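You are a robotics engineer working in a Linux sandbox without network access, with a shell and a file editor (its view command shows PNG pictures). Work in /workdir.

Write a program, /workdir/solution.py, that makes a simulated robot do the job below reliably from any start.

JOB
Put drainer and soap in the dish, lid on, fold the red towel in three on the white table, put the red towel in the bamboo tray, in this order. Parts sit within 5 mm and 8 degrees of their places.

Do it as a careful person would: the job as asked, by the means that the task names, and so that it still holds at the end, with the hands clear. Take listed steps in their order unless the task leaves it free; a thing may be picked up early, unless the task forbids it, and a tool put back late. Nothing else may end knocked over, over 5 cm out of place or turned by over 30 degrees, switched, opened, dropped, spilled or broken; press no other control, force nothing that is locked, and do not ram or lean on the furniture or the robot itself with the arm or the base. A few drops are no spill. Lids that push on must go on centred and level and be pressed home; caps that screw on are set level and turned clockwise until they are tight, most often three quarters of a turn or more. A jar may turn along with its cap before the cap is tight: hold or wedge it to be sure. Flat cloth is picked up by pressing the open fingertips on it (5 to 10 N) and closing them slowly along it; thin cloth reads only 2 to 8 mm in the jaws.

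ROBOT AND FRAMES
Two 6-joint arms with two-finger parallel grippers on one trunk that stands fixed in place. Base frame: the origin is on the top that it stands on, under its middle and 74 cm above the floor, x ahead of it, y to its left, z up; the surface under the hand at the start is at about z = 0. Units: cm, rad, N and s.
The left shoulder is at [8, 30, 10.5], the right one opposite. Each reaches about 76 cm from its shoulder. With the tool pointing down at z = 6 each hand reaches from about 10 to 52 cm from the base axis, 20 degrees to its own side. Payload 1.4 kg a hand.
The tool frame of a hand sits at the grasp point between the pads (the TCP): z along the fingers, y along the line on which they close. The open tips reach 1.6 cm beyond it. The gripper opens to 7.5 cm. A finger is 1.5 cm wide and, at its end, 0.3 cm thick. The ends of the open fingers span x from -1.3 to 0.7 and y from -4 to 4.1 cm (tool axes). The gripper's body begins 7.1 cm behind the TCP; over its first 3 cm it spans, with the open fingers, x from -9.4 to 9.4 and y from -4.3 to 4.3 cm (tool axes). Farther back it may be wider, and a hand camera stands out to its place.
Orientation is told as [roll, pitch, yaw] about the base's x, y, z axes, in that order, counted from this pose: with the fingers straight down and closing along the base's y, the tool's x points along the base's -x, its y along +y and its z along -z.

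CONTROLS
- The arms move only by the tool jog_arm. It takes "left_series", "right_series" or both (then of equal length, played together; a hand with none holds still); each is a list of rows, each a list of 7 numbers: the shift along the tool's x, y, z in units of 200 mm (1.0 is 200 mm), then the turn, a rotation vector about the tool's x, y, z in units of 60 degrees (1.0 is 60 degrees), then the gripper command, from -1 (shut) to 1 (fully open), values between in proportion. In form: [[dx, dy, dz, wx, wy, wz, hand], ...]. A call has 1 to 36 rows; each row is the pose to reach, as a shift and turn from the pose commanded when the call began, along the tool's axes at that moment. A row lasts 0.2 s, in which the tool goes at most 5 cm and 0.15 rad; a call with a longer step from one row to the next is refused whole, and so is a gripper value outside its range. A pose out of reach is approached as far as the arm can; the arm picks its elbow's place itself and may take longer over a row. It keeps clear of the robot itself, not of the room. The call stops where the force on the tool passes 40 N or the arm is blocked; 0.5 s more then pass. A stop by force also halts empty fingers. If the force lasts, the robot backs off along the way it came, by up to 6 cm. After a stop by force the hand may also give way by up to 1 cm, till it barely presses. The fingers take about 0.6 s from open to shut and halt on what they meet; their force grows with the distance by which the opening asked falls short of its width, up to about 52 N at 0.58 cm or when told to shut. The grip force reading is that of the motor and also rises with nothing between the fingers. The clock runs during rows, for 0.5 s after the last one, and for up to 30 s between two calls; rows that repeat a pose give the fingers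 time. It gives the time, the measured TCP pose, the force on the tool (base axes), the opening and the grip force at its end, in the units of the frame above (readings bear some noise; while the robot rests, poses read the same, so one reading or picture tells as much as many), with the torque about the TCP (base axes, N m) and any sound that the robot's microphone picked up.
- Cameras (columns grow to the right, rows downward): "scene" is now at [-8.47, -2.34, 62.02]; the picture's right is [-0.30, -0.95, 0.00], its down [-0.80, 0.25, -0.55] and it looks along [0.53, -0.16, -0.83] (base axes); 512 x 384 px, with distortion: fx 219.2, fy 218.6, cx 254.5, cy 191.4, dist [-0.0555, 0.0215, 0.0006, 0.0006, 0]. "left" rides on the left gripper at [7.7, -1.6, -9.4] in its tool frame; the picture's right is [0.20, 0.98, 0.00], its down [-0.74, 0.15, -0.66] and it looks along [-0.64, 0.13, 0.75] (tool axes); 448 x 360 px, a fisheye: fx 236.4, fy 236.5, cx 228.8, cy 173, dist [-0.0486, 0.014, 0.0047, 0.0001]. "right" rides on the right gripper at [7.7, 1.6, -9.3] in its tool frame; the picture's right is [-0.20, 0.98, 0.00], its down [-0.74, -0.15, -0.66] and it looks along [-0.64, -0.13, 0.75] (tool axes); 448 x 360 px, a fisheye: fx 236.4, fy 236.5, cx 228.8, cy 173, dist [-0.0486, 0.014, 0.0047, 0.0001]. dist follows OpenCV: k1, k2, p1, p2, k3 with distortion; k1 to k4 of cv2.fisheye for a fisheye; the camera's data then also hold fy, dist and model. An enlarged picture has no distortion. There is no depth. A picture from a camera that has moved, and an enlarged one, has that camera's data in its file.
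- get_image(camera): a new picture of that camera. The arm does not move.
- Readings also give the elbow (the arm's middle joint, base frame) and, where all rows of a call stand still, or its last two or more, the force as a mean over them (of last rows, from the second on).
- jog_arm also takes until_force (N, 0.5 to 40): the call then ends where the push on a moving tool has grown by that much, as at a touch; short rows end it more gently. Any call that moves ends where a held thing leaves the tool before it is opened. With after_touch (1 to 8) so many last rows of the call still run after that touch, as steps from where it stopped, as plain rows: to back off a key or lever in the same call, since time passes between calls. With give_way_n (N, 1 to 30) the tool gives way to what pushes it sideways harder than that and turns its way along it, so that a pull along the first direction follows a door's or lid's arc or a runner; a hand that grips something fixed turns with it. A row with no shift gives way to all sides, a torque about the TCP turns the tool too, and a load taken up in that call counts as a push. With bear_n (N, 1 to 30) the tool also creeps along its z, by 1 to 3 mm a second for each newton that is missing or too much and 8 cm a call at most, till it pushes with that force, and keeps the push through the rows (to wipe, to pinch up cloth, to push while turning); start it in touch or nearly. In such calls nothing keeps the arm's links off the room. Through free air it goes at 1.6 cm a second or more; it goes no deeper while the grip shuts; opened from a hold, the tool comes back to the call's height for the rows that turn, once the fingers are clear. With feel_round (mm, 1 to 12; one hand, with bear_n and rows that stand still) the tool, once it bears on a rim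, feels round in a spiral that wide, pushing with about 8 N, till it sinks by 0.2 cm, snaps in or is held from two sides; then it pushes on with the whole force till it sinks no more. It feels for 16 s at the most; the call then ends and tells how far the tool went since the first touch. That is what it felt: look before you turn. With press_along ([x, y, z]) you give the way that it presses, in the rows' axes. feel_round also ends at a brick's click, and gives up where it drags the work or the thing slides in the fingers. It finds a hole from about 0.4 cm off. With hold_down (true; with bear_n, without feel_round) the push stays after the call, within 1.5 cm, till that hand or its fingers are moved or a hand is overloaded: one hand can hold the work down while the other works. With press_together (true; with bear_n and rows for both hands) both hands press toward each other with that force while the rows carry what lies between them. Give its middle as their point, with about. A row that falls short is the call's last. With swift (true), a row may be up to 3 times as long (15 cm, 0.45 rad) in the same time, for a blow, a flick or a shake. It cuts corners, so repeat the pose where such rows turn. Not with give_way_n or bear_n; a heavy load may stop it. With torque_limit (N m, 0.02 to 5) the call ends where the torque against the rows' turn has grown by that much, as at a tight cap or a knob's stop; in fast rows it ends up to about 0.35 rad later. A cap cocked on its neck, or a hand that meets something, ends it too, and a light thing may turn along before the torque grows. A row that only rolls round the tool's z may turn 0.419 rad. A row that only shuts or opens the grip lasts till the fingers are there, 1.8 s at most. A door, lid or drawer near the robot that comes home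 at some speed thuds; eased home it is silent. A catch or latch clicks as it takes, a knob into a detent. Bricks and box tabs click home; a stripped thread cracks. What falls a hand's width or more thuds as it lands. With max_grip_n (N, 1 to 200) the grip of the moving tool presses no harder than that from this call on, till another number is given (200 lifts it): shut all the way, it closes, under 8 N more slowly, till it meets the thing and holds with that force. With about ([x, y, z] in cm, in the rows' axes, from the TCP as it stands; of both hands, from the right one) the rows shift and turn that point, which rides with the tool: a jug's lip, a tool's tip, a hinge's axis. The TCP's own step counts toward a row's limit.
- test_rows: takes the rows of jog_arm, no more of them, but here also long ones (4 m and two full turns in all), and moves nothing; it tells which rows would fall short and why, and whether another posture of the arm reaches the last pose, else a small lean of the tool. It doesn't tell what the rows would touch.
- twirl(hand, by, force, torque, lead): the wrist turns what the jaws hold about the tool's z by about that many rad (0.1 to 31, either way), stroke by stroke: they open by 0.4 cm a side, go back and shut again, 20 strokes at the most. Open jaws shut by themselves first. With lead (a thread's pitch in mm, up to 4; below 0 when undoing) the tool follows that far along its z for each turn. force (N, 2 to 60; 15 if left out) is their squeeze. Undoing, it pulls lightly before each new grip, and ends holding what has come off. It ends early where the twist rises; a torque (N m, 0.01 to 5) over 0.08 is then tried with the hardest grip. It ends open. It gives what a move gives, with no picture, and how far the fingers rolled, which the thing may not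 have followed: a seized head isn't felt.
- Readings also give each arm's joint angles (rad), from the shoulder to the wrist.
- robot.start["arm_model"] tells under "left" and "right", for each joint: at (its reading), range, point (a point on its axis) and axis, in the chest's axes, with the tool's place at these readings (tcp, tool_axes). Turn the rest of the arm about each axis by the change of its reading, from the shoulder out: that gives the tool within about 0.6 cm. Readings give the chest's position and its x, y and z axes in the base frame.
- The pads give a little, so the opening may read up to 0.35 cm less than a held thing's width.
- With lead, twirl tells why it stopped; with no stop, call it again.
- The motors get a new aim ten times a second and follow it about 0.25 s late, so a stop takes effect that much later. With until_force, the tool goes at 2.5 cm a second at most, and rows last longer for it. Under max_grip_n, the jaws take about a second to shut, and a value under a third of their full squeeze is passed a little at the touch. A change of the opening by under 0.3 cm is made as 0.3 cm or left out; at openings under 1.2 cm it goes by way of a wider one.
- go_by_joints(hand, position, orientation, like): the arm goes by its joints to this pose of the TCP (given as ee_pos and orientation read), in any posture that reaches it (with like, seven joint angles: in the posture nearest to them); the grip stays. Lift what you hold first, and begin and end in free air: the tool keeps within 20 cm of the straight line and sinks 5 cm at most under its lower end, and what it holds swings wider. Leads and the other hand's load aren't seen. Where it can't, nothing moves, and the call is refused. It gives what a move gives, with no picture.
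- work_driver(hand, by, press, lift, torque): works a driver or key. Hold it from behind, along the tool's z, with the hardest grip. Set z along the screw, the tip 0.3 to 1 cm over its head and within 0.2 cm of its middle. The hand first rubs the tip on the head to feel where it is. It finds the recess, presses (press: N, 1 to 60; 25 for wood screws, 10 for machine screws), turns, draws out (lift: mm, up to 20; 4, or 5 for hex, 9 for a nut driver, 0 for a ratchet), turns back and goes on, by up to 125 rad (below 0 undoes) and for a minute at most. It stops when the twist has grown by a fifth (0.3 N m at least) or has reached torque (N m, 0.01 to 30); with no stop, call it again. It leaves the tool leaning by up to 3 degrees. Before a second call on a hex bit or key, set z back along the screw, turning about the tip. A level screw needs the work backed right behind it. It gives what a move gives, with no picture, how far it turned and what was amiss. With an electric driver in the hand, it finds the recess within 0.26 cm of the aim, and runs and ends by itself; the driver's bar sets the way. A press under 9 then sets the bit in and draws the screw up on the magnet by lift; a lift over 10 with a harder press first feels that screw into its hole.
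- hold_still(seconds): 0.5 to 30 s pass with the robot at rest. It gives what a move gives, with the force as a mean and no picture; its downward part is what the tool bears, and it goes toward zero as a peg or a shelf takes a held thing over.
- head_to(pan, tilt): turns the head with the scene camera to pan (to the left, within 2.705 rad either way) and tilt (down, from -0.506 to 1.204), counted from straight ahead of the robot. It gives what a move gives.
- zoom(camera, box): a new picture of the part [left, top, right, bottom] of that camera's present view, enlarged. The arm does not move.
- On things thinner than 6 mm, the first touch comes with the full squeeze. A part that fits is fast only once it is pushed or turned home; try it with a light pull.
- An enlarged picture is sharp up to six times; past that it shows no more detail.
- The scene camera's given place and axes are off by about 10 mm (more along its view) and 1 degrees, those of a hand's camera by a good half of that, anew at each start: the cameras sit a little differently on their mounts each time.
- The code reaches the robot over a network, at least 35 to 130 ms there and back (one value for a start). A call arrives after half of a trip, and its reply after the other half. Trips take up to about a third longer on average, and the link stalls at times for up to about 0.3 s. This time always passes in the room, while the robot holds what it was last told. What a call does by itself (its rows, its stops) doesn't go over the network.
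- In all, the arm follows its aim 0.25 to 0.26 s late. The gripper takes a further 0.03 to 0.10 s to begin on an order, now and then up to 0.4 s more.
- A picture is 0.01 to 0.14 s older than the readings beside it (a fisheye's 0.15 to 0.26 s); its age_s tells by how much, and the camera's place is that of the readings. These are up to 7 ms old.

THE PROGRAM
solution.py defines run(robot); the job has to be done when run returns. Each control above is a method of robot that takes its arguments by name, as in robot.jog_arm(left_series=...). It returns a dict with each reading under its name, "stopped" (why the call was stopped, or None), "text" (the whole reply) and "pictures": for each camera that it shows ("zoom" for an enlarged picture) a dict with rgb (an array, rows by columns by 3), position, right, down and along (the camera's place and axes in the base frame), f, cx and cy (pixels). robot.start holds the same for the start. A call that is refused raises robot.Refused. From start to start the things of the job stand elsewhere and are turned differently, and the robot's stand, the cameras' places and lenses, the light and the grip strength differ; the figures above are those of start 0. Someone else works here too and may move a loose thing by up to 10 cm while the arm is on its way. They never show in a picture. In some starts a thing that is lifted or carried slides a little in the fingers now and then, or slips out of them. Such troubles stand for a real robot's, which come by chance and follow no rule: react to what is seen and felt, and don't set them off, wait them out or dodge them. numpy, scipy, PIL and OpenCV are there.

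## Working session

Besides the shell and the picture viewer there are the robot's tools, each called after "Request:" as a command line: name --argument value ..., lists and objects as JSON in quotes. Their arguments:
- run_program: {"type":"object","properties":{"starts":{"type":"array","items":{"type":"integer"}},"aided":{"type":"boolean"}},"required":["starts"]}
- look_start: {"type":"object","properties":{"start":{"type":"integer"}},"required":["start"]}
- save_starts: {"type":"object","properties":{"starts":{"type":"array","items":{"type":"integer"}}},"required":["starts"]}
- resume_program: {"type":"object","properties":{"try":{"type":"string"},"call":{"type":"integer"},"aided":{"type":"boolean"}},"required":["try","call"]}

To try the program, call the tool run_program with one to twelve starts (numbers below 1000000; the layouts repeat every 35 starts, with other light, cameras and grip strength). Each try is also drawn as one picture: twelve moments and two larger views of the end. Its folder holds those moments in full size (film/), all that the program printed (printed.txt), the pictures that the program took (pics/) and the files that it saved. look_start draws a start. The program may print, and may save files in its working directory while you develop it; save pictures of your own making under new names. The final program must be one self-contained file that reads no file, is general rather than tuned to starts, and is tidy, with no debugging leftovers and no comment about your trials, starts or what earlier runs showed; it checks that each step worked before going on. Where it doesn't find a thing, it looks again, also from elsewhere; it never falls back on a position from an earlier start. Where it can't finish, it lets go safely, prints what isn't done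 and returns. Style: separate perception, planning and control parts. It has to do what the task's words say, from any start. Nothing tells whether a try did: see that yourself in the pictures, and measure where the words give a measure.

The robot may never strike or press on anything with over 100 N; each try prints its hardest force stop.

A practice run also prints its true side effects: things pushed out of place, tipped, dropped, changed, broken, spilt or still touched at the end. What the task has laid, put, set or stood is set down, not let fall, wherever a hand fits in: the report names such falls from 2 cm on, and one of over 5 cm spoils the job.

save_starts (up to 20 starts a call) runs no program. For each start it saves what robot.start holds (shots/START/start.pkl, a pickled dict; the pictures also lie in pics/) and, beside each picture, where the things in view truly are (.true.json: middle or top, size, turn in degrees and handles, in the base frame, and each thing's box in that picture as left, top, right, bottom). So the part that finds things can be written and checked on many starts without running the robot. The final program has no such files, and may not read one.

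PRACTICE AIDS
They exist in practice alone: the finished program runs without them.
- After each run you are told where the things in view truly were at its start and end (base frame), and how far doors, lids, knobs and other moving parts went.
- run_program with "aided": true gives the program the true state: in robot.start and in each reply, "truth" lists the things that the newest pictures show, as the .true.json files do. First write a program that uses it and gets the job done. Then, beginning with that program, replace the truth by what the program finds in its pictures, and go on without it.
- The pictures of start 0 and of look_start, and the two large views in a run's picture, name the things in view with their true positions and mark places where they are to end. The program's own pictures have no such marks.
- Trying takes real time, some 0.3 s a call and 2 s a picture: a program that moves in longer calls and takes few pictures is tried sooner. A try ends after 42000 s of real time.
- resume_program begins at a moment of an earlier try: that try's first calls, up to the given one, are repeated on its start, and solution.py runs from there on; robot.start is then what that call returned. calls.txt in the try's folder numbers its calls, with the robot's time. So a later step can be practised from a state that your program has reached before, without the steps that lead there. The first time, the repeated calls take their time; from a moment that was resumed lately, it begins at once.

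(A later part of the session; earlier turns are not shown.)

```bash
cd /workdir/dev && cat src/40_percep.py src/42_things.py
```

```text
# ======================================================================================================================
# Perception: cameras and colours
# ======================================================================================================================

@dataclass
class View:
    """A picture with its camera.

    The columns of `axes` are the picture's right, its down and the line of sight; `hidden` marks the robot itself.
    """
    rgb: np.ndarray
    position: np.ndarray
    axes: np.ndarray
    matrix: np.ndarray
    distortion: np.ndarray
    fisheye: bool
    hidden: np.ndarray = False

    @classmethod
    def of(cls, picture):
        matrix = np.array([[picture["f"], 0, picture["cx"]], [0, picture.get("fy", picture["f"]), picture["cy"]],
                           [0, 0, 1.0]])
        axes = Rotation.from_matrix(np.array([picture["right"], picture["down"], picture["along"]]).T).as_matrix()
        return cls(np.asarray(picture["rgb"]), np.array(picture["position"], float), axes, matrix,
                   np.array(picture.get("dist", np.zeros(5)), float), picture.get("model") == "fisheye")

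    def moved(self, correction):
        """The same picture from a camera that is shifted and turned by six numbers in its own axes."""
        return replace(self, position=self.position + self.axes @ correction[:3],
                       axes=self.axes @ rotation_matrix(correction[3:]))

    def project(self, points):
        local = (np.asarray(points, float) - self.position) @ self.axes
        across = np.maximum(np.hypot(local[..., 0], local[..., 1]), 1e-9)
        if self.fisheye:
            angle = np.arctan2(across, local[..., 2])
            flat = local[..., :2] * (angle * np.polyval([*self.distortion[::-1], 1], angle ** 2) / across)[..., None]
        else:
            k1, k2, p1, p2, k3 = self.distortion
            x, y = np.moveaxis(local[..., :2] / np.maximum(local[..., 2:], 1e-3), -1, 0)
            r2 = x * x + y * y
            gain = np.polyval([k3, k2, k1, 1], np.minimum(r2, 3.0))
            flat = np.stack([x * gain + 2 * p1 * x * y + p2 * (r2 + 2 * x * x),
                             y * gain + 2 * p2 * x * y + p1 * (r2 + 2 * y * y)], -1)
        return flat * self.matrix[[0, 1], [0, 1]] + self.matrix[:2, 2]

    def rays(self, pixels):
        pixels = np.asarray(pixels, float)
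        flat = (pixels - self.matrix[:2, 2]) / self.matrix[[0, 1], [0, 1]]
        if self.fisheye:
            angle = radius = np.maximum(np.linalg.norm(flat, axis=-1, keepdims=True), 1e-9)
            for _ in range(6):
                angle = radius / np.polyval([*self.distortion[::-1], 1], angle ** 2)
            local = np.concatenate([flat / radius * np.sin(angle), np.cos(angle)], -1)
        else:
            if self.distortion.any():
                flat = cv2.undistortPoints(pixels.reshape(-1, 1, 2), self.matrix, self.distortion).reshape(flat.shape)
            local = unit(at_height(flat, 1.0))
        return local @ self.axes.T

    def on_plane(self, pixels, height):
        """Where the pixels' rays meet the level plane at this height."""
        rays = self.rays(pixels)
        return self.position + rays * ((height - self.position[2]) / np.minimum(rays[..., 2], -1e-3))[..., None]

    def sees(self, points, border=2):
        pixels = self.project(points)
        ahead = (np.asarray(points, float) - self.position) @ self.axes[:, 2] > 0.5
        return ahead & np.all((pixels >= border) & (pixels < np.array(self.rgb.shape[1::-1]) - 1 - border), -1)


def sample(image, pixels):
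    """Interpolated values of an image at an array of pixel places."""
    pixels = np.asarray(pixels, np.float32)
    grid = pixels.reshape(-1, pixels.shape[-2], 2) if pixels.ndim > 1 else pixels.reshape(1, 1, 2)
    values = cv2.remap(image, grid, None, cv2.INTER_LINEAR, borderMode=cv2.BORDER_REPLICATE)
    return values.reshape(pixels.shape[:-1] + image.shape[2:])


def scale_at(view, point):
    """Pixels to a centimetre."""
    return np.linalg.norm(view.project(point + 0.1 * view.axes[:, 0]) - view.project(point)) * 10


def hull_mask(view, groups, margin=0.0):
    """The pixels inside the convex hull of any of these groups of pixels, or within a margin of it."""
    mask = np.zeros(view.rgb.shape[:2], np.uint8)
    for pixels in groups:
        hull = cv2.convexHull(np.clip(np.round(pixels), -4000, 4000).astype(np.int32).reshape(-1, 2))
        cv2.fillPoly(mask, [hull], 1)
        cv2.polylines(mask, [hull], True, 1, 1 + int(2 * margin))
    return mask.astype(bool)


# Each material's hue, how far that may stray (degrees), and its least saturation in the shade and in glare.
COLOURS = {"red": (6, 14, 0.38, 0.32), "wood": (35, 13, 0.29, 0.16), "teal": (160, 48, 0.12, 0.12),
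           "purple": (276, 42, 0.12, 0.12), "leaf": (150, 40, 0.25, 0.25)}
FINGERTIP = np.array([0.48, 0.17, 1.6])
FINGER = np.array([[0.55, 0, 1.6], [0.55, 0.35, 1.6], [-0.6, 0, 1.6], [0.6, 0, -1], [-1.3, 0, -1], [0.5, 2.4, -5],
                   [0.5, 2.6, -7], [0.3, 0, -7], [-4, 0, -7], [-4, 2.6, -7], [-0.3, 1.3, -2]])
PLATE_HOLES = np.array([[4, 21, 0.1], [8, 21, 0.1], [4, 25, 0.1], [8, 25, 0.1], [4, 35, 0.1], [4, 39, 0.1]])


def white_point(rgb):
    """The colour of the bright, nearly grey surfaces in a picture, with a mean of one."""
    pixels = rgb[::3, ::3].reshape(-1, 3).astype(np.float32)
    high, low = pixels.max(1), pixels.min(1)
    pixels = pixels[(high < 250) & (low > 0.55 * high) & (low > 40)]
    if len(pixels) < 200:
        return None
    pixels = pixels[pixels.sum(1) >= np.percentile(pixels.sum(1), 60)]
    return np.median(pixels / pixels.mean(1, keepdims=True), 0)


def balanced(rgb, white):
    """The picture as floats without its colour cast; burnt-out pixels stay white."""
    rgb = rgb.astype(np.float32)
    burnt = np.clip((rgb.max(-1, keepdims=True) - 240) / 15, 0, 1) * (rgb.min(-1, keepdims=True) > 190)
    return (rgb / white * (1 - burnt) + rgb.max(-1, keepdims=True) * burnt).astype(np.float32) / 255


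def colour_strength(rgb, material):
    """How much each pixel looks like the material, from 0 to 1."""
    hue, spread, *saturations = COLOURS[material]
    hsv = cv2.cvtColor(cv2.GaussianBlur(rgb, (0, 0), 0.8), cv2.COLOR_RGB2HSV)
    saturation = np.interp(hsv[..., 2], (0.55, 0.85), saturations).astype(np.float32)
    by_hue = 0.5 + (spread - np.abs(wrap(hsv[..., 0] - hue, 360))) / (0.6 * spread)
    by_saturation = 0.5 + (hsv[..., 1] - saturation) / np.minimum(1.2 * saturation, 0.2)
    by_chroma = hsv[..., 1] * hsv[..., 2] / 0.045 - 0.5
    return np.clip(np.minimum(np.minimum(by_hue, by_saturation), by_chroma), 0, 1)


def colour_mask(rgb, material):
    return colour_strength(rgb, material) > 0.5


def fingertips(pose, opening):
    """The two corners of the fingers that stand out farthest in the hand's own picture."""
    return pose[0] + (FINGERTIP + [0, opening / 2, 0]) * [[1, -1, 1], [1, 1, 1]] @ pose[1].T


def find_fingertip(brightness, guess):
    """The apex of the dark finger that reaches up to about this pixel, or None where the contrast is poor."""
    zoom, (left, top) = 4, np.round(guess).astype(int) - (28, 24)
    window = cv2.resize(brightness[top:top + 64, left:left + 56], None, fx=zoom, fy=zoom, interpolation=cv2.INTER_CUBIC)
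    dark, bright = np.percentile(window, 6), np.percentile(window[:40 * zoom], 30)
    if bright < 1.7 * dark + 0.06:
        return None
    labels, _ = ndimage.label(window < (1.2 * dark + 0.8 * bright) / 2)
    at_foot = np.bincount(labels[-1], minlength=2)[1:]
    rows, columns = np.nonzero(labels == at_foot.argmax() + 1)
    if not at_foot.any() or rows.min() == 0:
        return None
    apex = rows < rows.min() + 2 * zoom
    return (np.array([columns[apex].mean(), rows.min()]) + 0.5) / zoom - 0.5 + (left, top)


def mount_correction(view, tips, brightness):
    """The shift of a hand's camera that puts the fingertips where its picture shows them, or None."""
    found = [find_fingertip(brightness, pixel) for pixel in view.project(tips)]
    if any(pixel is None for pixel in found):
        return None
    spread = np.array([0.3, 0.3, 0.75, 0.008, 0.008, 0.008])
    fit = least_squares(lambda x: np.append((view.moved(x * spread).project(tips) - found).ravel() / 0.5, x), np.zeros(6))
    return fit.x * spread if fit.cost < 14 else None


def find_holes(view, holes):
    """Pairs of a base plate's hole and the pixel at which a close-up shows it."""
    brightness = cv2.GaussianBlur(view.rgb.max(-1), (0, 0), 1.0)
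    size = np.linalg.norm(view.project(holes[0] + [0, 0.55, 0]) - view.project(holes[0]))
    plate = cv2.morphologyEx(brightness, cv2.MORPH_OPEN, np.ones((int(2 * size), int(2 * size))))
    table = np.percentile(brightness, 80)
    labels, count = ndimage.label((brightness - plate > 0.35 * (table - plate)) & (plate < 0.62 * table))
    spots = []
    for index, box in enumerate(ndimage.find_objects(labels), 1):
        rows, columns = np.nonzero(labels[box] == index)
        extent = np.array([np.ptp(columns), np.ptp(rows)]) + 1
        if extent.min() > 0.7 * size and extent.max() < 1.5 * size and len(rows) > 0.65 * extent.prod():
            spots.append((columns.mean() + box[1].start, rows.mean() + box[0].start))
    if not spots:
        return []
    offsets = np.array(spots)[None] - view.project(holes)[:, None]
    misses = np.linalg.norm(offsets[None] - offsets.reshape(-1, 1, 1, 2), axis=-1)
    votes = (misses.min(2) < 1.2 * size).sum(1) - np.linalg.norm(offsets.reshape(-1, 2), axis=1) / (7 * size)
    misses = misses[votes.argmax()]
    return [(hole, spots[row.argmin()]) for hole, row in zip(holes, misses) if row.min() < 1.2 * size]


def scene_correction(whole, close_ups):
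    """The shift of the scene camera that puts the holes of the base plates where the close-ups show them, or None."""
    holes, pixels = [], []
    for hand, view in close_ups.items():
        found = find_holes(view, PLATE_HOLES * [1, SIDE[hand], 1])
        if len(found) < 3:
            return None
        holes += [hole for hole, _ in found]
        pixels += [whole.project(view.on_plane(pixel, 0.0)) for _, pixel in found]
    spread = np.array([0.6, 0.6, 0.9, 0.011, 0.011, 0.011])
    holes, pixels = np.array(holes), np.array(pixels)
    while len(holes) >= 6:
        fit = least_squares(lambda x: np.append((whole.moved(x * spread).project(holes) - pixels).ravel() / 0.08, x),
                            np.zeros(6))
        misses = np.linalg.norm(fit.fun[:-6].reshape(-1, 2), axis=1)
        if misses.max() < 4:
            return fit.x * spread
        holes, pixels = np.delete(holes, misses.argmax(), 0), np.delete(pixels, misses.argmax(), 0)
    return None


def robot_mask(view, camera, arms):
    """The part of a picture that the robot hides."""
    if camera in HANDS:
        fingers = [placed((FINGER + [0, arms.width(camera) / 2, 0]) * [1, side, 1], arms.pose(camera)) for side in (-1, 1)]
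        unlit = ndimage.binary_opening(view.rgb.max(-1) < 0.1, iterations=4)
        return hull_mask(view, [view.project(finger) for finger in fingers], 3) | ndimage.binary_dilation(unlit, iterations=4)
    groups = []
    for hand in HANDS:
        for centre, radius in list(zip(*arm_spheres(hand, arms.joints(hand), arms.width(hand))))[5:]:
            ray = unit(centre - view.position)
            if ray @ view.axes[:, 2] > 0.5:
                across = unit(np.cross(ray, view.axes[:, 1]))
                ring = direction(np.arange(0, 6.2, 0.52)) @ np.stack([across, np.cross(ray, across)])
                groups.append(view.project(centre + radius * ring))
    return hull_mask(view, groups)


class Eyes:
    """Takes pictures, and gives them free of colour cast and with the cameras' places corrected."""

    def __init__(self, arms):
        self.arms = arms
        self.white = {camera: np.ones(3) for camera in ("scene", *HANDS)}
        self.correction = {camera: np.zeros(6) for camera in self.white}
        self.mounts = {hand: [] for hand in HANDS}
        for camera, picture in arms.reading.get("pictures", {}).items():
            self.develop(camera, picture)

    def develop(self, camera, picture):
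        view = View.of(picture)
        white = white_point(view.rgb)
        if white is not None:
            self.white[camera] = white
        view.rgb = balanced(view.rgb, self.white[camera])
        if camera in HANDS and self.arms.opening[camera] == OPEN and len(self.mounts[camera]) < 5:
            tips = fingertips(self.arms.pose(camera), self.arms.width(camera))
            mount = mount_correction(view, tips, view.rgb.max(-1))
            if mount is not None:
                self.mounts[camera].append(mount)
                self.correction[camera] = np.median(self.mounts[camera], 0)
        return self.corrected(camera, view)

    def corrected(self, camera, view):
        view = view.moved(self.correction[camera])
        return replace(view, hidden=robot_mask(view, camera, self.arms))

    def look(self, camera):
        return self.develop(camera, self.arms.call("get_image", camera=camera)["pictures"][camera])

    def enlarge(self, camera, whole, points):
        """A close-up that holds these points; `whole` is a picture of that camera from where it is now."""
        pixels = whole.project(np.reshape(points, (-1, 3)))
        frame = np.array(whole.rgb.shape[1::-1], float)
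        size = frame * np.clip((np.ptp(pixels, axis=0) / frame).max(), 1 / 6, 0.98)
        corner = np.clip((pixels.min(0) + pixels.max(0) - size) / 2, 0, frame - size - 0.01)
        reply = self.arms.call("zoom", camera=camera, box=[float(value) for value in (*corner, *(corner + size))])
        view = View.of(reply["pictures"]["zoom"])
        view.rgb = balanced(view.rgb, self.white[camera])
        return self.corrected(camera, view)

    def calibrate_scene(self):
        """Corrects the scene camera's place by the base plates, which have to be in view."""
        self.correction["scene"] = np.zeros(6)
        whole = self.look("scene")
        plates = {hand: self.enlarge("scene", whole, arm_base(hand) + [[-6, -13, 0], [6, 13, 0]]) for hand in HANDS}
        correction = scene_correction(whole, plates)
        if correction is not None:
            self.correction["scene"] = correction
        return correction is not None
# ======================================================================================================================
# Perception: rigid things
# ======================================================================================================================

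def rounded_ring(half_length, half_width, radius, height):
    angles = np.radians(np.arange(0, 91, 15)[None] + np.arange(0, 360, 90)[:, None])
    corners = np.array([[1, 1], [-1, 1], [-1, -1], [1, -1]]) * (half_length - radius, half_width - radius)
    return at_height((corners[:, None] + radius * direction(angles)).reshape(-1, 2), height)


def bulged_ring(half_length, half_width, power, height):
    rays = direction(np.radians(np.arange(0, 360, 7.5)))
    return at_height(rays / np.linalg.norm(rays, power, axis=1, keepdims=True) * (half_length, half_width), height)


class Shape:
    """A thing as the convex hull of some rings. Its origin is the middle of its foot, and x runs along its length.

    Below `mirrors` its sides show the table rather than their own colour.
    """

    def __init__(self, name, material, height, rings, mirrors=-1.0):
        self.name, self.material, self.height, self.mirrors = name, material, height, mirrors
        self.points = np.concatenate(rings)
        self.half = self.points[:, :2].max(0)


DISH = Shape("dish", "teal", 1.3, [bulged_ring(6.17, 4.56, 4.9, 0.1), bulged_ring(6.2, 4.59, 4.9, 0.3),
                                   rounded_ring(5.05, 3.45, 1.65, 1.2)])
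DRAINER = Shape("drainer", "wood", 1.3, [rounded_ring(4.2, 2.6, 0.1, height) for height in (0.55, 1.3)])
SOAP = Shape("soap", "purple", 1.9, [rounded_ring(3.1 - inset, 2.0 - inset, 0.6 - inset, height)
                                     for inset, height in ((0.3, 0.08), (0, 0.55), (0, 1.35), (0.3, 1.82))])
LID = Shape("lid", "teal", 6.3, [rounded_ring(5.67 - inset, 4.07 - inset, 2.1 - inset, height)
                                 for inset, height in ((0, 0), (0, 3.6), (0.13, 4.0), (0.6, 4.2))], mirrors=3.0)
TRAY = Shape("tray", "wood", 2.8, [rounded_ring(18.5 - inset, 12.5 - inset, 1.6 - inset, height)
                                   for inset, height in ((0.2, 0), (0, 0.4), (0, 2.6), (0.2, 2.8))])
TABLE_HALF = np.array([69.0, 35.0])
SEAT = {DRAINER: 0.6, SOAP: 1.9, LID: 0.5}


def outline(view, shape, pose, count=96):
    """Evenly spaced points of the thing's outline as this camera sees it, in the thing's own frame."""
    rays = placed(shape.points, pose) - view.position
    along = unit(rays.mean(0))
    right = unit(np.cross(view.axes[:, 1], along))
    flat = rays @ np.stack([right, np.cross(along, right)], 1) / (rays @ along)[:, None]
    hull = cv2.convexHull(flat.astype(np.float32), returnPoints=False)[:, 0]
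    hull = np.append(hull, hull[0])
    length = np.append(0, np.cumsum(np.linalg.norm(np.diff(flat[hull], axis=0), axis=1)))
    marks = np.linspace(0, length[-1], count, endpoint=False)
    return np.stack([np.interp(marks, length, column) for column in shape.points[hull].T], 1)


def silhouette(view, shape, pose, margin=0.0):
    pixels = view.project(placed(outline(view, shape, pose, 48), pose))
    return hull_mask(view, [pixels], margin * scale_at(view, pose[0]))


def material_map(view, shape):
    """Where the picture shows the thing's material, with its slots filled in."""
    strength = colour_strength(view.rgb, shape.material)
    if shape is DRAINER:
        slot = int(0.45 * view.matrix[0, 0] / (view.position[2] / max(-view.axes[2, 2], 0.6))) | 1
        strength = cv2.morphologyEx(strength, cv2.MORPH_CLOSE, cv2.getStructuringElement(cv2.MORPH_ELLIPSE, (slot + 2,) * 2))
    return strength


def edges_near(rgb, strength, hidden, pixels, reach):
    """For the points of an outline: the outward normal, the edge's place, whether there is one, and whether that is unknown.

    The edge is the steepest change of colour close to where the material ends.
    """
    outward = -normal(unit(np.roll(pixels, -1, 0) - np.roll(pixels, 1, 0)))
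    along = np.linspace(-1.4, 1.4, 57) * reach
    places = pixels[:, None] + outward[:, None] * along[:, None]
    step = along[1] - along[0]
    blur = max(1.0 / step, 1.0)
    profile = sample(strength, places)
    fall = -ndimage.gaussian_filter1d(profile, blur, axis=1, order=1) * blur * 2.5
    beyond = np.maximum.accumulate(ndimage.uniform_filter1d(profile, 5, axis=1)[:, ::-1], 1)[:, ::-1]
    beyond = beyond[:, np.minimum(np.arange(57) + int(3 * blur) + 2, 56)]
    best = (fall * (1.05 - beyond) * (np.abs(along) <= reach)).argmax(1)
    change = np.linalg.norm(ndimage.gaussian_filter1d(sample(rgb, places), blur, axis=1, order=1), axis=-1)
    weight = ((change + 1e-4) * np.exp(-((along - along[best, None]) / max(2.5, step)) ** 2)) ** 6
    edges = pixels + outward * (weight @ along / weight.sum(1))[:, None]
    inside = np.all((edges > 3) & (edges < np.array(strength.shape[::-1]) - 4), 1)
    found, within = fall[np.arange(len(pixels)), best] > 0.2, sample(rgb, pixels - 3 * outward)
    washed_out = ~found & ((within.min(-1) > 0.93) | (within.max(-1) < 0.17))
    return outward, edges, found, (sample(hidden, edges) > 0.1) | (sample(hidden, pixels) > 0.1) | ~inside | washed_out


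def shifted(pose, change):
    return pose[0] + change[:3], rotation_matrix(change[3:]) @ pose[1]


ON_TABLE = np.array([5, 5, 1e-3, 1e-4, 1e-4, 1])


def fit_outline(view, shape, pose, spread=ON_TABLE, hidden=False, reaches=(1.2, 0.6, 0.3, 0.25)):
    """The pose near this one in which the outline lies on the picture's edges.

    Also gives the share of the outline's visible part that agrees, and the share of it that is visible. Glare eats
    into glazed things, so on them an edge well inside the outline counts for little.
    """
    strength, hidden = material_map(view, shape), (view.hidden | hidden).astype(np.float32)
    change, glare = np.zeros(6), 2.0 if shape.material == "teal" else 50.0
    for reach in reaches:
        now = shifted(pose, change * spread)
        points = outline(view, shape, now)
        scale = scale_at(view, now[0])
        outward, edges, found, unknown = edges_near(view.rgb, strength, hidden, view.project(placed(points, now)),
                                                    max(reach * scale, 2.5))
        unknown |= points[:, 2] < shape.mirrors
        found, noise = found & ~unknown, max(0.03, 0.006 * shape.half[0]) * scale + 0.5

        def misses(x):
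            return ((view.project(placed(points, shifted(pose, x * spread))) - edges) * outward).sum(1)

        def costs(x):
            error = misses(x)[found] / (noise + 0.25 * (reach - reaches[-1]) * scale)
            error = np.where(error > 0, glare * np.tanh(error / glare), error)
            return np.append(np.sign(error) * np.sqrt(np.log1p(error ** 2)) * 0.6, x)

        change = least_squares(costs, change, method="lm", diff_step=1e-4, xtol=1e-4).x
    agrees = found & (np.abs(misses(change)) < 2 * noise)
    return shifted(pose, change * spread), agrees.sum() / max((~unknown).sum(), 1), (~unknown).mean()


def search_outline(view, shape, pose, reach, turns=(0.0,), hidden=False):
    """The pose, slid sideways by up to `reach` and turned, whose outline best parts the material from what is round it."""
    strength, known = material_map(view, shape), (~(view.hidden | hidden)).astype(np.float32)
    band = 0.09 * shape.half[0] + 0.1
    slides = at_height(square_grid((0, 0), reach, band * 0.8).reshape(-1, 2), 0.0)
    best = (-np.inf, pose)
    for turn in turns:
        turned = (pose[0], turn_about(2, turn) @ pose[1])
        points = outline(view, shape, turned, 40)
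        pixels = view.project(placed(points, turned))
        outward = -normal(unit(np.roll(pixels, -1, 0) - np.roll(pixels, 1, 0))) * band * scale_at(view, pose[0])
        keep = points[:, 2] >= shape.mirrors
        pixels = view.project(placed(points[keep], turned) + slides[:, None])
        inner, outer = pixels - outward[keep], pixels + outward[keep]
        weight = sample(known, inner) * sample(known, outer)
        scores = ((sample(strength, inner) - sample(strength, outer)) * weight).sum(1) / (weight.sum(1) + 20)
        if scores.max() > best[0]:
            best = (scores.max(), (pose[0] + slides[scores.argmax()], turned[1]))
    return best[1], best[0]


def find_table(view):
    """The pose of the table top: the rectangle that is brighter than its surroundings all along its edge."""
    length, width = (2 * TABLE_HALF).astype(int)
    white = np.log(view.rgb.min(-1) + 0.05)
    known = (view.rgb.max(-1) > 0.15) & ~colour_mask(view.rgb, "red") & ~colour_mask(view.rgb, "teal")
    best = (-np.inf, None)
    for yaw in np.radians(np.arange(0, 180, 1.0)):
        grid = placed(at_height(square_grid((0, 0), 120, 1.0), 0.0), standing((25, 10), yaw))
        pixels = view.project(grid)
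        values, seen = sample(white, pixels), sample(known.astype(np.float32), pixels) * view.sees(grid)
        score = 0.0
        for axis, span, gap in ((0, length, width), (1, width, length)):
            rise = np.clip(np.roll(values, -1, axis) - np.roll(values, 1, axis), -0.25, 0.25)
            rise *= np.roll(seen, -1, axis) * np.roll(seen, 1, axis)
            rise = ndimage.uniform_filter1d(rise, span, 1 - axis, mode="constant") * span
            score += ndimage.shift(rise, np.eye(2)[axis] * gap / 2, order=0)
            score -= ndimage.shift(rise, -np.eye(2)[axis] * gap / 2, order=0)
        if score.max() > best[0]:
            best = (score.max(), standing(grid.reshape(-1, 3)[score.argmax()], yaw))
    return best[1]


def table_margin(table, points):
    """How far inside the table's edge the points are."""
    local = (np.asarray(points, float)[..., :2] - table[0][:2]) @ table[1][:2, :2]
    return (TABLE_HALF - np.abs(local)).min(-1)


def patches(view, table, material, size, height, without=False):
    """The places on the table where most of a material lies within about `size`, the best first."""
    grid = at_height(square_grid((35, 10), 85, 0.5), height)
    strength = colour_strength(view.rgb, material) * ~(view.hidden | without)
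    amount = sample(strength.astype(np.float32), view.project(grid)) * view.sees(grid) * (table_margin(table, grid) > -1)
    amount = cv2.GaussianBlur(amount, (0, 0), size)
    peaks = (amount == ndimage.maximum_filter(amount, int(3 * size) | 1)) & (amount > 0.1)
    return grid[peaks][np.argsort(-amount[peaks])][:, :2]
```

```bash
cd /workdir/dev && cat src/44_scene.py src/45_towel.py src/50_plan.py
```

```text
# ======================================================================================================================
# Perception: the scene
# ======================================================================================================================

ALL_TURNS = np.radians(np.arange(0, 180, 10))
IN_AIR = np.array([1.5, 1.5, 1.0, 0.05, 0.05, 0.1])
FIRST_SIGHT = np.array([1.5, 1.5, 0.45, 0.03, 0.03, 0.1])
NEXT_SIGHT = np.array([1.0, 1.0, 0.15, 0.02, 0.02, 0.05])
REVISITED = np.array([0.6, 0.6, 0.12, 0.008, 0.008, 0.03])
IN_HAND = np.array([0.5, 0.5, 0.4, 0.04, 0.04, 0.05])


@dataclass
class Scene:
    """What is known of the table top: the things' poses, other tall things, and points of the towel with its height."""
    table: tuple
    poses: dict = field(default_factory=dict)
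    clutter: list = field(default_factory=list)
    cloth: np.ndarray = field(default_factory=lambda: np.zeros((0, 3)))

    def rest_height(self, shape, xy):
        in_dish = shape in SEAT and DISH in self.poses and distance(xy, self.poses[DISH][0]) < 2.5
        return SEAT[shape] if in_dish else 0.0

    def seat(self, shape):
        """Where a part belongs."""
        return raised(self.poses[DISH], SEAT[shape])

    def seat_error(self, shape):
        """How a part is off its place: in x, in y and in its turn."""
        pose, seat = self.poses[shape], self.seat(shape)
        return np.append((pose[0] - seat[0])[:2], wrap(yaw_of(pose) - yaw_of(seat), np.pi))

    def over_dish(self, shape):
        return distance(self.poses[shape][0], self.poses[DISH][0]) < 5


def confusing(view, shape, poses):
    """The part of a picture in which other things cover this one's outline or blend with it."""
    mask = np.zeros(view.rgb.shape[:2], bool)
    for other, pose in poses.items():
        above = shape in poses and pose[0][2] + other.height > poses[shape][0][2] + shape.height + 0.2
        if other is not shape and (above or other.material == shape.material) and view.sees(pose[0], -200):
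            mask |= silhouette(view, other, pose, 0.25)
    return mask


def around(pose, shape, margin):
    return placed(shape.points * (1 + margin / np.append(shape.half, shape.height)), pose)


def fit_on_table(view, shape, pose, scene, reach, turns):
    hidden = confusing(view, shape, {**scene.poses, shape: pose})
    pose, _ = search_outline(view, shape, pose, reach, turns, hidden)
    pose = standing(pose[0], yaw_of(pose), scene.rest_height(shape, pose[0]))
    reaches = (2.0, 1.0, 0.6) if shape is TRAY else (0.9, 0.5, 0.3, 0.25)
    pose, agrees, visible = fit_outline(view, shape, pose, ON_TABLE, hidden, reaches)
    return standing(pose[0], yaw_of(pose), pose[0][2]), agrees * min(visible / 0.2, 1)


def find_thing(eyes, camera, whole, shape, scene):
    """Looks for a thing where it was last seen, then wherever its colour shows. Gives its pose, or None."""
    sure, best = 0.88 if shape.material == "teal" else 0.7, (None, 0.5)
    if shape in scene.poses:
        last = scene.poses[shape]
        last = standing(last[0], yaw_of(last), scene.rest_height(shape, last[0]))
        view = eyes.enlarge(camera, whole, around(last, shape, 2.5))
        best = max(best, fit_on_table(view, shape, last, scene, 1.0, (-0.12, 0.0, 0.12)), key=lambda fit: fit[1])
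    others = {other: pose for other, pose in scene.poses.items() if other.material == shape.material}
    size = 16 if shape is TRAY else 5
    for xy in patches(whole, scene.table, shape.material, size, 1.0, confusing(whole, shape, others))[:4]:
        if best[1] > sure:
            break
        guess = standing(xy, 0.0, scene.rest_height(shape, xy))
        view = eyes.enlarge(camera, whole, at_height(square_grid(xy, shape.half[0] + 5, 2), 1.0))
        best = max(best, fit_on_table(view, shape, guess, scene, 0.25 * size + 2.5, ALL_TURNS), key=lambda fit: fit[1])
    note('found', shape.name, best[1], best[0] and best[0][0])
    return best[0]


def find_clutter(view, scene):
    """Places of greenish things other than the dish and its lid."""
    known = [pose[0] for shape, pose in scene.poses.items() if shape.material == "teal"]
    return [xy for xy in patches(view, scene.table, "leaf", 5, 6.0) if all(distance(xy, place) > 11 for place in known)]


def cloth_points(view, table):
    """Points that cover the towel, with a guess at its height: low near its outline, higher within."""
    grid, strength = square_grid((35, 10), 75, 1.0), colour_strength(view.rgb, "red")
    levels = np.array([sample(strength, view.project(at_height(grid, z))) > 0.5 for z in np.arange(0.3, 6, 1.0)])
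    red = ndimage.binary_opening(levels[0] & view.sees(at_height(grid, 0)) & (table_margin(table, grid) > -8))
    height = np.minimum(1.2 * ndimage.distance_transform_edt(red), np.cumprod(levels, 0).sum(0))
    return at_height(grid, height)[::2, ::2][red[::2, ::2]]


def fit_by_hand(view, shape, poses, reach, spread=IN_AIR):
    """The pose of a thing in a hand's picture, as the arm's readings place it.

    It is searched for within `reach` of where it is expected. With no reach, a thing that hardly shows is taken to be
    there.
    """
    hidden = confusing(view, shape, poses) | ndimage.binary_dilation(colour_mask(view.rgb, "red"), iterations=3)
    pose = search_outline(view, shape, poses[shape], reach, (-0.1, 0.0, 0.1), hidden)[0] if reach else poses[shape]
    pose, agrees, visible = fit_outline(view, shape, pose, spread, hidden, (0.9, 0.5, 0.3, 0.25))
    note('fit', shape.name, agrees, visible, pose[0] - poses[shape][0], np.degrees(rotation_vector(pose[1] @ poses[shape][1].T)))
    keep_fit(view, shape, pose, hidden)
    if visible < 0.16 and not reach:
        return poses[shape]
    if visible < 0.16 or agrees < (0.5 if reach else 0.3):
        raise Failed(f"the {shape.name} is not where it should be")
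    return pose


def seating_error(view, shape, dish):
    """How a hand's picture shows a part to be off its place in x, in y and in its turn; None if it is not down."""
    part = fit_by_hand(view, shape, {DISH: dish, shape: compose(dish, standing((0, 0), 0.0, SEAT[shape]))}, 0.0, IN_HAND)
    dish = fit_by_hand(view, DISH, {DISH: dish, shape: part}, 0.0, REVISITED)
    offset, rot = compose(inverted(dish), part)
    note('SITS', shape.name, offset, np.degrees(np.arccos(rot[2, 2])), 'true', truth_error(shape))
    if (offset[2] - SEAT[shape]) / 0.5 + np.arccos(rot[2, 2]) / 0.09 > (1.2 if shape is LID else 3.0):
        return None
    return np.append((turn_about(2, yaw_of(dish)) @ offset)[:2], wrap(heading(rot[:, 0]), np.pi))
# ======================================================================================================================
# Perception: the towel
# ======================================================================================================================

CLOTH = 0.3
WIDTH, LENGTH = 30.0, 45.3


def cloth_map(view, grid, height):
    """For points of a level plane: 1 where the picture shows the towel, -1 where something bright, else 0."""
    red = colour_mask(view.rgb, "red")
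    brightness = view.rgb.max(-1)
    limit = np.where(ndimage.maximum_filter(view.hidden | np.zeros_like(red), 41), 0.3, 0.15)
    unknown = ndimage.binary_dilation(~red & (brightness < limit * np.percentile(brightness, 90)), iterations=1)
    signs = np.where(red, 1.0, np.where(unknown, 0.0, -1.0)).astype(np.float32)
    points = at_height(grid, height)
    return sample(signs, view.project(points)) * view.sees(points).astype(np.float32)


def find_corner(view, guess, inward, height=CLOTH, reach=3.0):
    """The towel's corner near a guess: its tip, the heading that halves it and how well a wedge fits there (0 to 1)."""
    radius = 3.2

    def best_wedge(centre, reach, step, middles, spreads):
        grid, offsets = square_grid(centre, reach + radius, step), square_grid((0, 0), radius, step)
        signs, out = cloth_map(view, grid, height), np.linalg.norm(offsets, axis=-1)
        fits = []
        for middle, spread in itertools.product(middles, spreads):
            beyond = np.abs(wrap(heading(offsets) - middle)) - spread
            band = (out < radius) & (out * np.sin(np.minimum(np.abs(beyond), np.pi / 2)) < 0.9)
            inside, outside = band & (beyond < 0), band & (beyond > 0)
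            wedge = (inside / inside.sum() - outside / outside.sum()).astype(np.float32) / 2
            _, score, _, (column, row) = cv2.minMaxLoc(cv2.matchTemplate(signs, wedge, cv2.TM_CCORR))
            fits.append((grid[row + len(offsets) // 2, column + len(offsets) // 2], middle, score))
        return max(fits, key=lambda fit: fit[2])

    tip, middle, _ = best_wedge(guess, reach, 0.2, inward + np.radians(np.arange(-36, 37, 9)), np.radians([38, 45]))
    return best_wedge(tip, 0.6, 0.1, middle + np.radians([-6, -3, 0, 3, 6]), np.radians([36, 41, 45, 50]))


@dataclass
class Corner:
    """A point of the towel's outline that juts out. `inward` halves it; `quality` is 1 for a flat, square corner."""
    tip: np.ndarray
    inward: float
    quality: float = 1.0
    index: int = 0


class Towel:
    """The lying towel as one picture shows it: its outline (anticlockwise, in even steps) and its corners."""

    STEP, GRAIN = 0.5, 0.25

    def __init__(self, view, near, height=CLOTH):
        grid = square_grid(near, 40, self.GRAIN)
        red = ndimage.binary_fill_holes(ndimage.binary_closing(cloth_map(view, grid, height) > 0, iterations=2))
        contours, _ = cv2.findContours(ndimage.binary_opening(red).astype(np.uint8), cv2.RETR_EXTERNAL, cv2.CHAIN_APPROX_NONE)
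        contour = max(contours, key=cv2.contourArea, default=None)
        self.area = 0.0 if contour is None else cv2.contourArea(contour) * self.GRAIN ** 2
        if self.area < 60:
            raise Failed("the towel does not show")
        cells = ndimage.gaussian_filter1d(contour[::-1, 0].astype(float), 1.0, axis=0, mode="wrap")
        length = np.append(0, np.cumsum(np.linalg.norm(np.diff(cells, axis=0), axis=1))) * self.GRAIN
        cells = np.stack([np.interp(np.arange(0, length[-1], self.STEP), length, column) for column in cells.T], 1)
        self.outline = grid[0, 0] + cells * self.GRAIN
        self.middle = grid[red].mean(0)
        inner = ndimage.binary_erosion(red, iterations=3)
        shade = np.log(sample(view.rgb[..., 0].copy(), view.project(at_height(grid, height))) + 0.03)
        slope = ndimage.gaussian_gradient_magnitude(shade, 1.0) / self.GRAIN
        self.inside, self.creases = grid[inner], np.clip(slope[inner] / 0.3, 0, 1)
        self.corners = self.find_corners()

    def creased(self, points, reach):
        """How creased the cloth is within reach of these points, from 0 to 1."""
        near = distance(self.inside[:, None], np.reshape(points, (-1, 2))).min(1) < reach
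        return self.creases[near].mean() if near.any() else 1.0

    def stretch(self, first, last):
        """The part of the outline that leads from one index to another."""
        return self.outline[(first + np.arange((last - first) % len(self.outline) + 1)) % len(self.outline)]

    def find_corners(self, span=8):
        ahead, behind = (unit(np.roll(self.outline, by, 0) - self.outline) for by in (-span, span))
        angle = (heading(behind) - heading(ahead)) % (2 * np.pi)
        corners = []
        for index in np.flatnonzero((angle == ndimage.minimum_filter1d(angle, 2 * span, mode="wrap")) & (angle < 2.5)):
            sides = self.stretch(index + 2, index + span), self.stretch(index - span, index - 2)[::-1]
            first, second = (heading(side[-1] - side[0]) for side in sides)
            spread, tip = (second - first) % (2 * np.pi), self.outline[index]
            flaws = [(spread - np.pi / 2) / 0.7, (angle[index] - spread) / 0.6, self.creased(tip, 4.5) / 0.6]
            corners.append(Corner(tip, heading(ahead[index]) + angle[index] / 2, np.exp(-np.dot(flaws, flaws)), index))
        return corners

    def likely_edges(self):
        """Pairs of corners that may be the two ends of a short edge, the likeliest first."""
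        rated = []
        for first, second in itertools.permutations(self.corners, 2):
            edge, apart = self.stretch(first.index, second.index), distance(first.tip, second.tip)
            if 13 < apart < WIDTH + 3 and len(edge) < len(self.outline) / 2:
                score = first.quality + second.quality + max(first.quality, second.quality) + 2 * apart / WIDTH
                score -= 2 * self.creased(edge[::4], 3.0) + max(len(edge) * self.STEP - WIDTH - 3, 0) / 6
                rated.append((score, first, second))
        return [pair for _, *pair in sorted(rated, key=lambda entry: -entry[0])]

    def open_edges(self):
        """The short edges that lie straight and flat with both their corners."""
        edges = []
        for first, second in self.likely_edges():
            along = unit(second.tip - first.tip)
            bow = np.abs((self.stretch(first.index, second.index) - first.tip) @ normal(along)).max()
            skew = max(abs(wrap(first.inward - heading(along) - np.pi / 4)), abs(wrap(second.inward - heading(-along) + np.pi / 4)))
            if distance(first.tip, second.tip) > WIDTH - 2.6 and bow < 2.0 and skew < 0.3 and min(first.quality, second.quality) > 0.6:
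                edges.append((first, second))
        return edges

    def box(self):
        """The least rectangle round the towel: its middle, the heading of its length, its length and its width."""
        middle, size, degrees = cv2.minAreaRect(self.outline.astype(np.float32))
        return np.array(middle), np.radians(degrees) + (size[0] < size[1]) * np.pi / 2, max(size), min(size)

    def is_stack(self):
        _, _, length, width = self.box()
        return abs(length - WIDTH - 1) < 3.5 and abs(width - LENGTH / 3 - 2) < 3.5 and self.area > 0.83 * length * width

    def outside(self, tray):
        """The share of the towel that lies outside the tray."""
        local = placed(at_height(self.inside, 0.0), inverted(tray))[:, :2]
        return np.any(np.abs(local) > TRAY.half, 1).mean()


def seen_twice(near, near_eye, far, far_eye, highest):
    """Where a point is that a near and a far camera place differently on the table, since it stands up from there."""
    near_slope, far_slope = ((place - eye[:2]) / eye[2] for place, eye in ((near, near_eye), (far, far_eye)))
    apart = near_slope - far_slope
    return near - near_slope * np.clip((near - far) @ apart / (apart @ apart + 0.16), 0, highest)


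def find_end(view, end, reach=3.0):
    """The middle of the folded towel's end in a hand's picture, and how clearly it shows (0 to 1)."""
    ahead, across = np.meshgrid(np.arange(-reach - 1, reach + 1.01, 0.1), np.arange(-2.5, 2.6, 0.25))
    signs = cloth_map(view, at_site(np.append(end.tip, end.inward + np.pi), ahead, across), 0.5)
    profile = signs.sum(0) / (np.abs(signs).sum(0) + 1)
    fall = np.convolve(profile, np.append(-np.ones(10), np.ones(10)) / 20, "valid")
    return end.tip - (ahead[0, 10 + fall.argmax()] - 0.05) * direction(end.inward), fall.max()


def lower_edge(view, site, reach):
    """The site of the edge that trails on the table under the hanging towel, or None if it does not lie straight."""
    found = [find_corner(view, at_site(site, 0, SIDE[hand] * WIDTH / 2), site[2] - SIDE[hand] * np.pi / 4, reach=reach) for hand in HANDS]
    (left, _, left_score), (right, _, right_score) = found
    note('lower edge', site, site_between(left, right), distance(left, right), left_score, right_score)
    straight = min(left_score, right_score) > 0.78 and abs(distance(left, right) - WIDTH + 0.5) < 2.2
    return site_between(left, right) if straight else None


# ======================================================================================================================
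# Planning
# ======================================================================================================================

class Obstacles:
    """What stands on the table, as upright blocks: x, y, yaw, half length, half width, corner radius and height."""

    def __init__(self, scene, without=()):
        rows = [(*xy, 0, 6, 6, 6, 12) for xy in scene.clutter]
        rows += [(x, y, 0, 1.3, 1.3, 1.3, z) for x, y, z in scene.cloth]
        for shape, pose in scene.poses.items():
            if shape not in without:
                x, y, z = pose[0]
                rows.append((x, y, yaw_of(pose), *shape.half, 0.2 * shape.half.min(), z + shape.points[:, 2].max()))
                rows.append((x, y, 0, 1, 1, 1, z + shape.height))
        along = scene.table[1][:2, 0]
        along = along * np.sign(along @ (scene.poses[TRAY][0] - scene.table[0])[:2] if TRAY in scene.poses else along[1])
        rows.append((*(scene.table[0][:2] + along * (TABLE_HALF[0] + 50)), heading(along), 51, 150, 1, 200))
        self.blocks = np.array(rows, float)

    def gap(self, centres, radii):
        """The least gap between the blocks and a set of spheres, or each of an array of such sets."""
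        x, y, yaw, half_length, half_width, radius, height = self.blocks.T
        dx, dy = centres[..., :1] - x, centres[..., 1:2] - y
        along = np.abs(dx * np.cos(yaw) + dy * np.sin(yaw)) - half_length + radius
        across = np.abs(dy * np.cos(yaw) - dx * np.sin(yaw)) - half_width + radius
        side = np.hypot(np.maximum(along, 0), np.maximum(across, 0)) + np.minimum(np.maximum(along, across), 0) - radius
        top = centres[..., 2:] - height
        apart = np.hypot(np.maximum(side, 0), np.maximum(top, 0)) + np.minimum(np.maximum(side, top), 0)
        return (apart.min(-1) - radii).min(-1)

    def arm_gap(self, hand, joints, opening):
        """The least gap between an arm and the blocks, the robot itself or, but for the fingers, the table."""
        centres, radii = arm_spheres(hand, joints, opening)
        table = (centres[..., 7:-6, 2] - radii[7:-6]).min(-1)
        return np.minimum(np.minimum(self.gap(centres[..., 7:, :], radii[7:]), table), own_gap((centres, radii)))

    def clearance(self, hand, poses, opening, room=0.08):
        """The arm's least gap for each of an array of tool poses; negative for those that are out of reach."""
        joints = inverse(hand, *poses)
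        in_reach, gaps = joint_room(joints) > room, np.full(joints.shape[:-1], -1.0)
        gaps[in_reach] = self.arm_gap(hand, joints[in_reach], opening)
        return gaps


def other_hand(hand):
    return HANDS[1 - HANDS.index(hand)]


RAISED = np.array([PARKED[1:5], [0.0, 1.45, 1.2, np.pi / 2], [0.45, 1.1, 0.95, np.pi / 2]])


def joint_path(hand, start, goal, opening, obstacles, other):
    """The shortest of a few ways through free air, as closely spaced joint angles, or None."""
    def vias(joints):
        above = [reaching(hand, raised(forward(hand, joints), by), 0.6) for by in (5, 12)]
        return [via for via in above if via is not None] + [np.array([joints[0], *high, joints[5]]) for high in RAISED]

    ways = [[start, *first, *second, goal] for first in [[], *zip(vias(start))] for second in [[], *zip(vias(goal))]]
    for way in sorted(ways, key=lambda way: np.linalg.norm(np.diff(way, axis=0), axis=1).sum()):
        path = np.vstack([start, resample(way, (np.abs(np.diff(way, axis=0)).max(1) / 0.04).astype(int) + 1)])
        spheres = arm_spheres(hand, path, opening)
        tips = spheres[0][:, -2:]
        gaps = np.min([obstacles.arm_gap(hand, path, opening), sphere_gap(spheres, other), tips[..., 2].min(1)], 0)
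        gone = np.append(0, np.cumsum(np.linalg.norm(np.diff(tips[:, 0], axis=0), axis=1)))
        if np.all(gaps >= np.minimum(np.minimum(gaps[0] + 0.15 * gone, gaps[-1] + 0.15 * (gone[-1] - gone)) - 0.4, 2.5)):
            return path
    return None


def rows_needed(hand, path):
    """For each point of a path of joint angles, how many rows it takes to get there."""
    tcps, rots = forward(hand, path)
    turns = np.linalg.norm(rotation_vector(np.swapaxes(rots[:-1], 1, 2) @ rots[1:]), axis=1)
    shifts = np.linalg.norm(np.diff(tcps, axis=0), axis=1)
    return np.append(0, np.cumsum(np.maximum(np.maximum(turns / Arms.ROW_TURN, shifts / Arms.ROW_SHIFT), 1e-6))) * 1.06


def spread_over(hand, path, count):
    """So many points of a path of joint angles, equally far apart in rows."""
    rows = rows_needed(hand, path)
    return np.stack([np.interp(np.linspace(0, rows[-1], count + 1)[1:], rows, column) for column in path.T], 1)


def resample(corners, counts):
    """Points along a polyline, so many to each leg; the first corner is left out."""
    corners = np.array(corners, float)
    return np.concatenate([np.linspace(a, b, n + 1)[1:] for a, b, n in zip(corners, corners[1:], counts)])
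```

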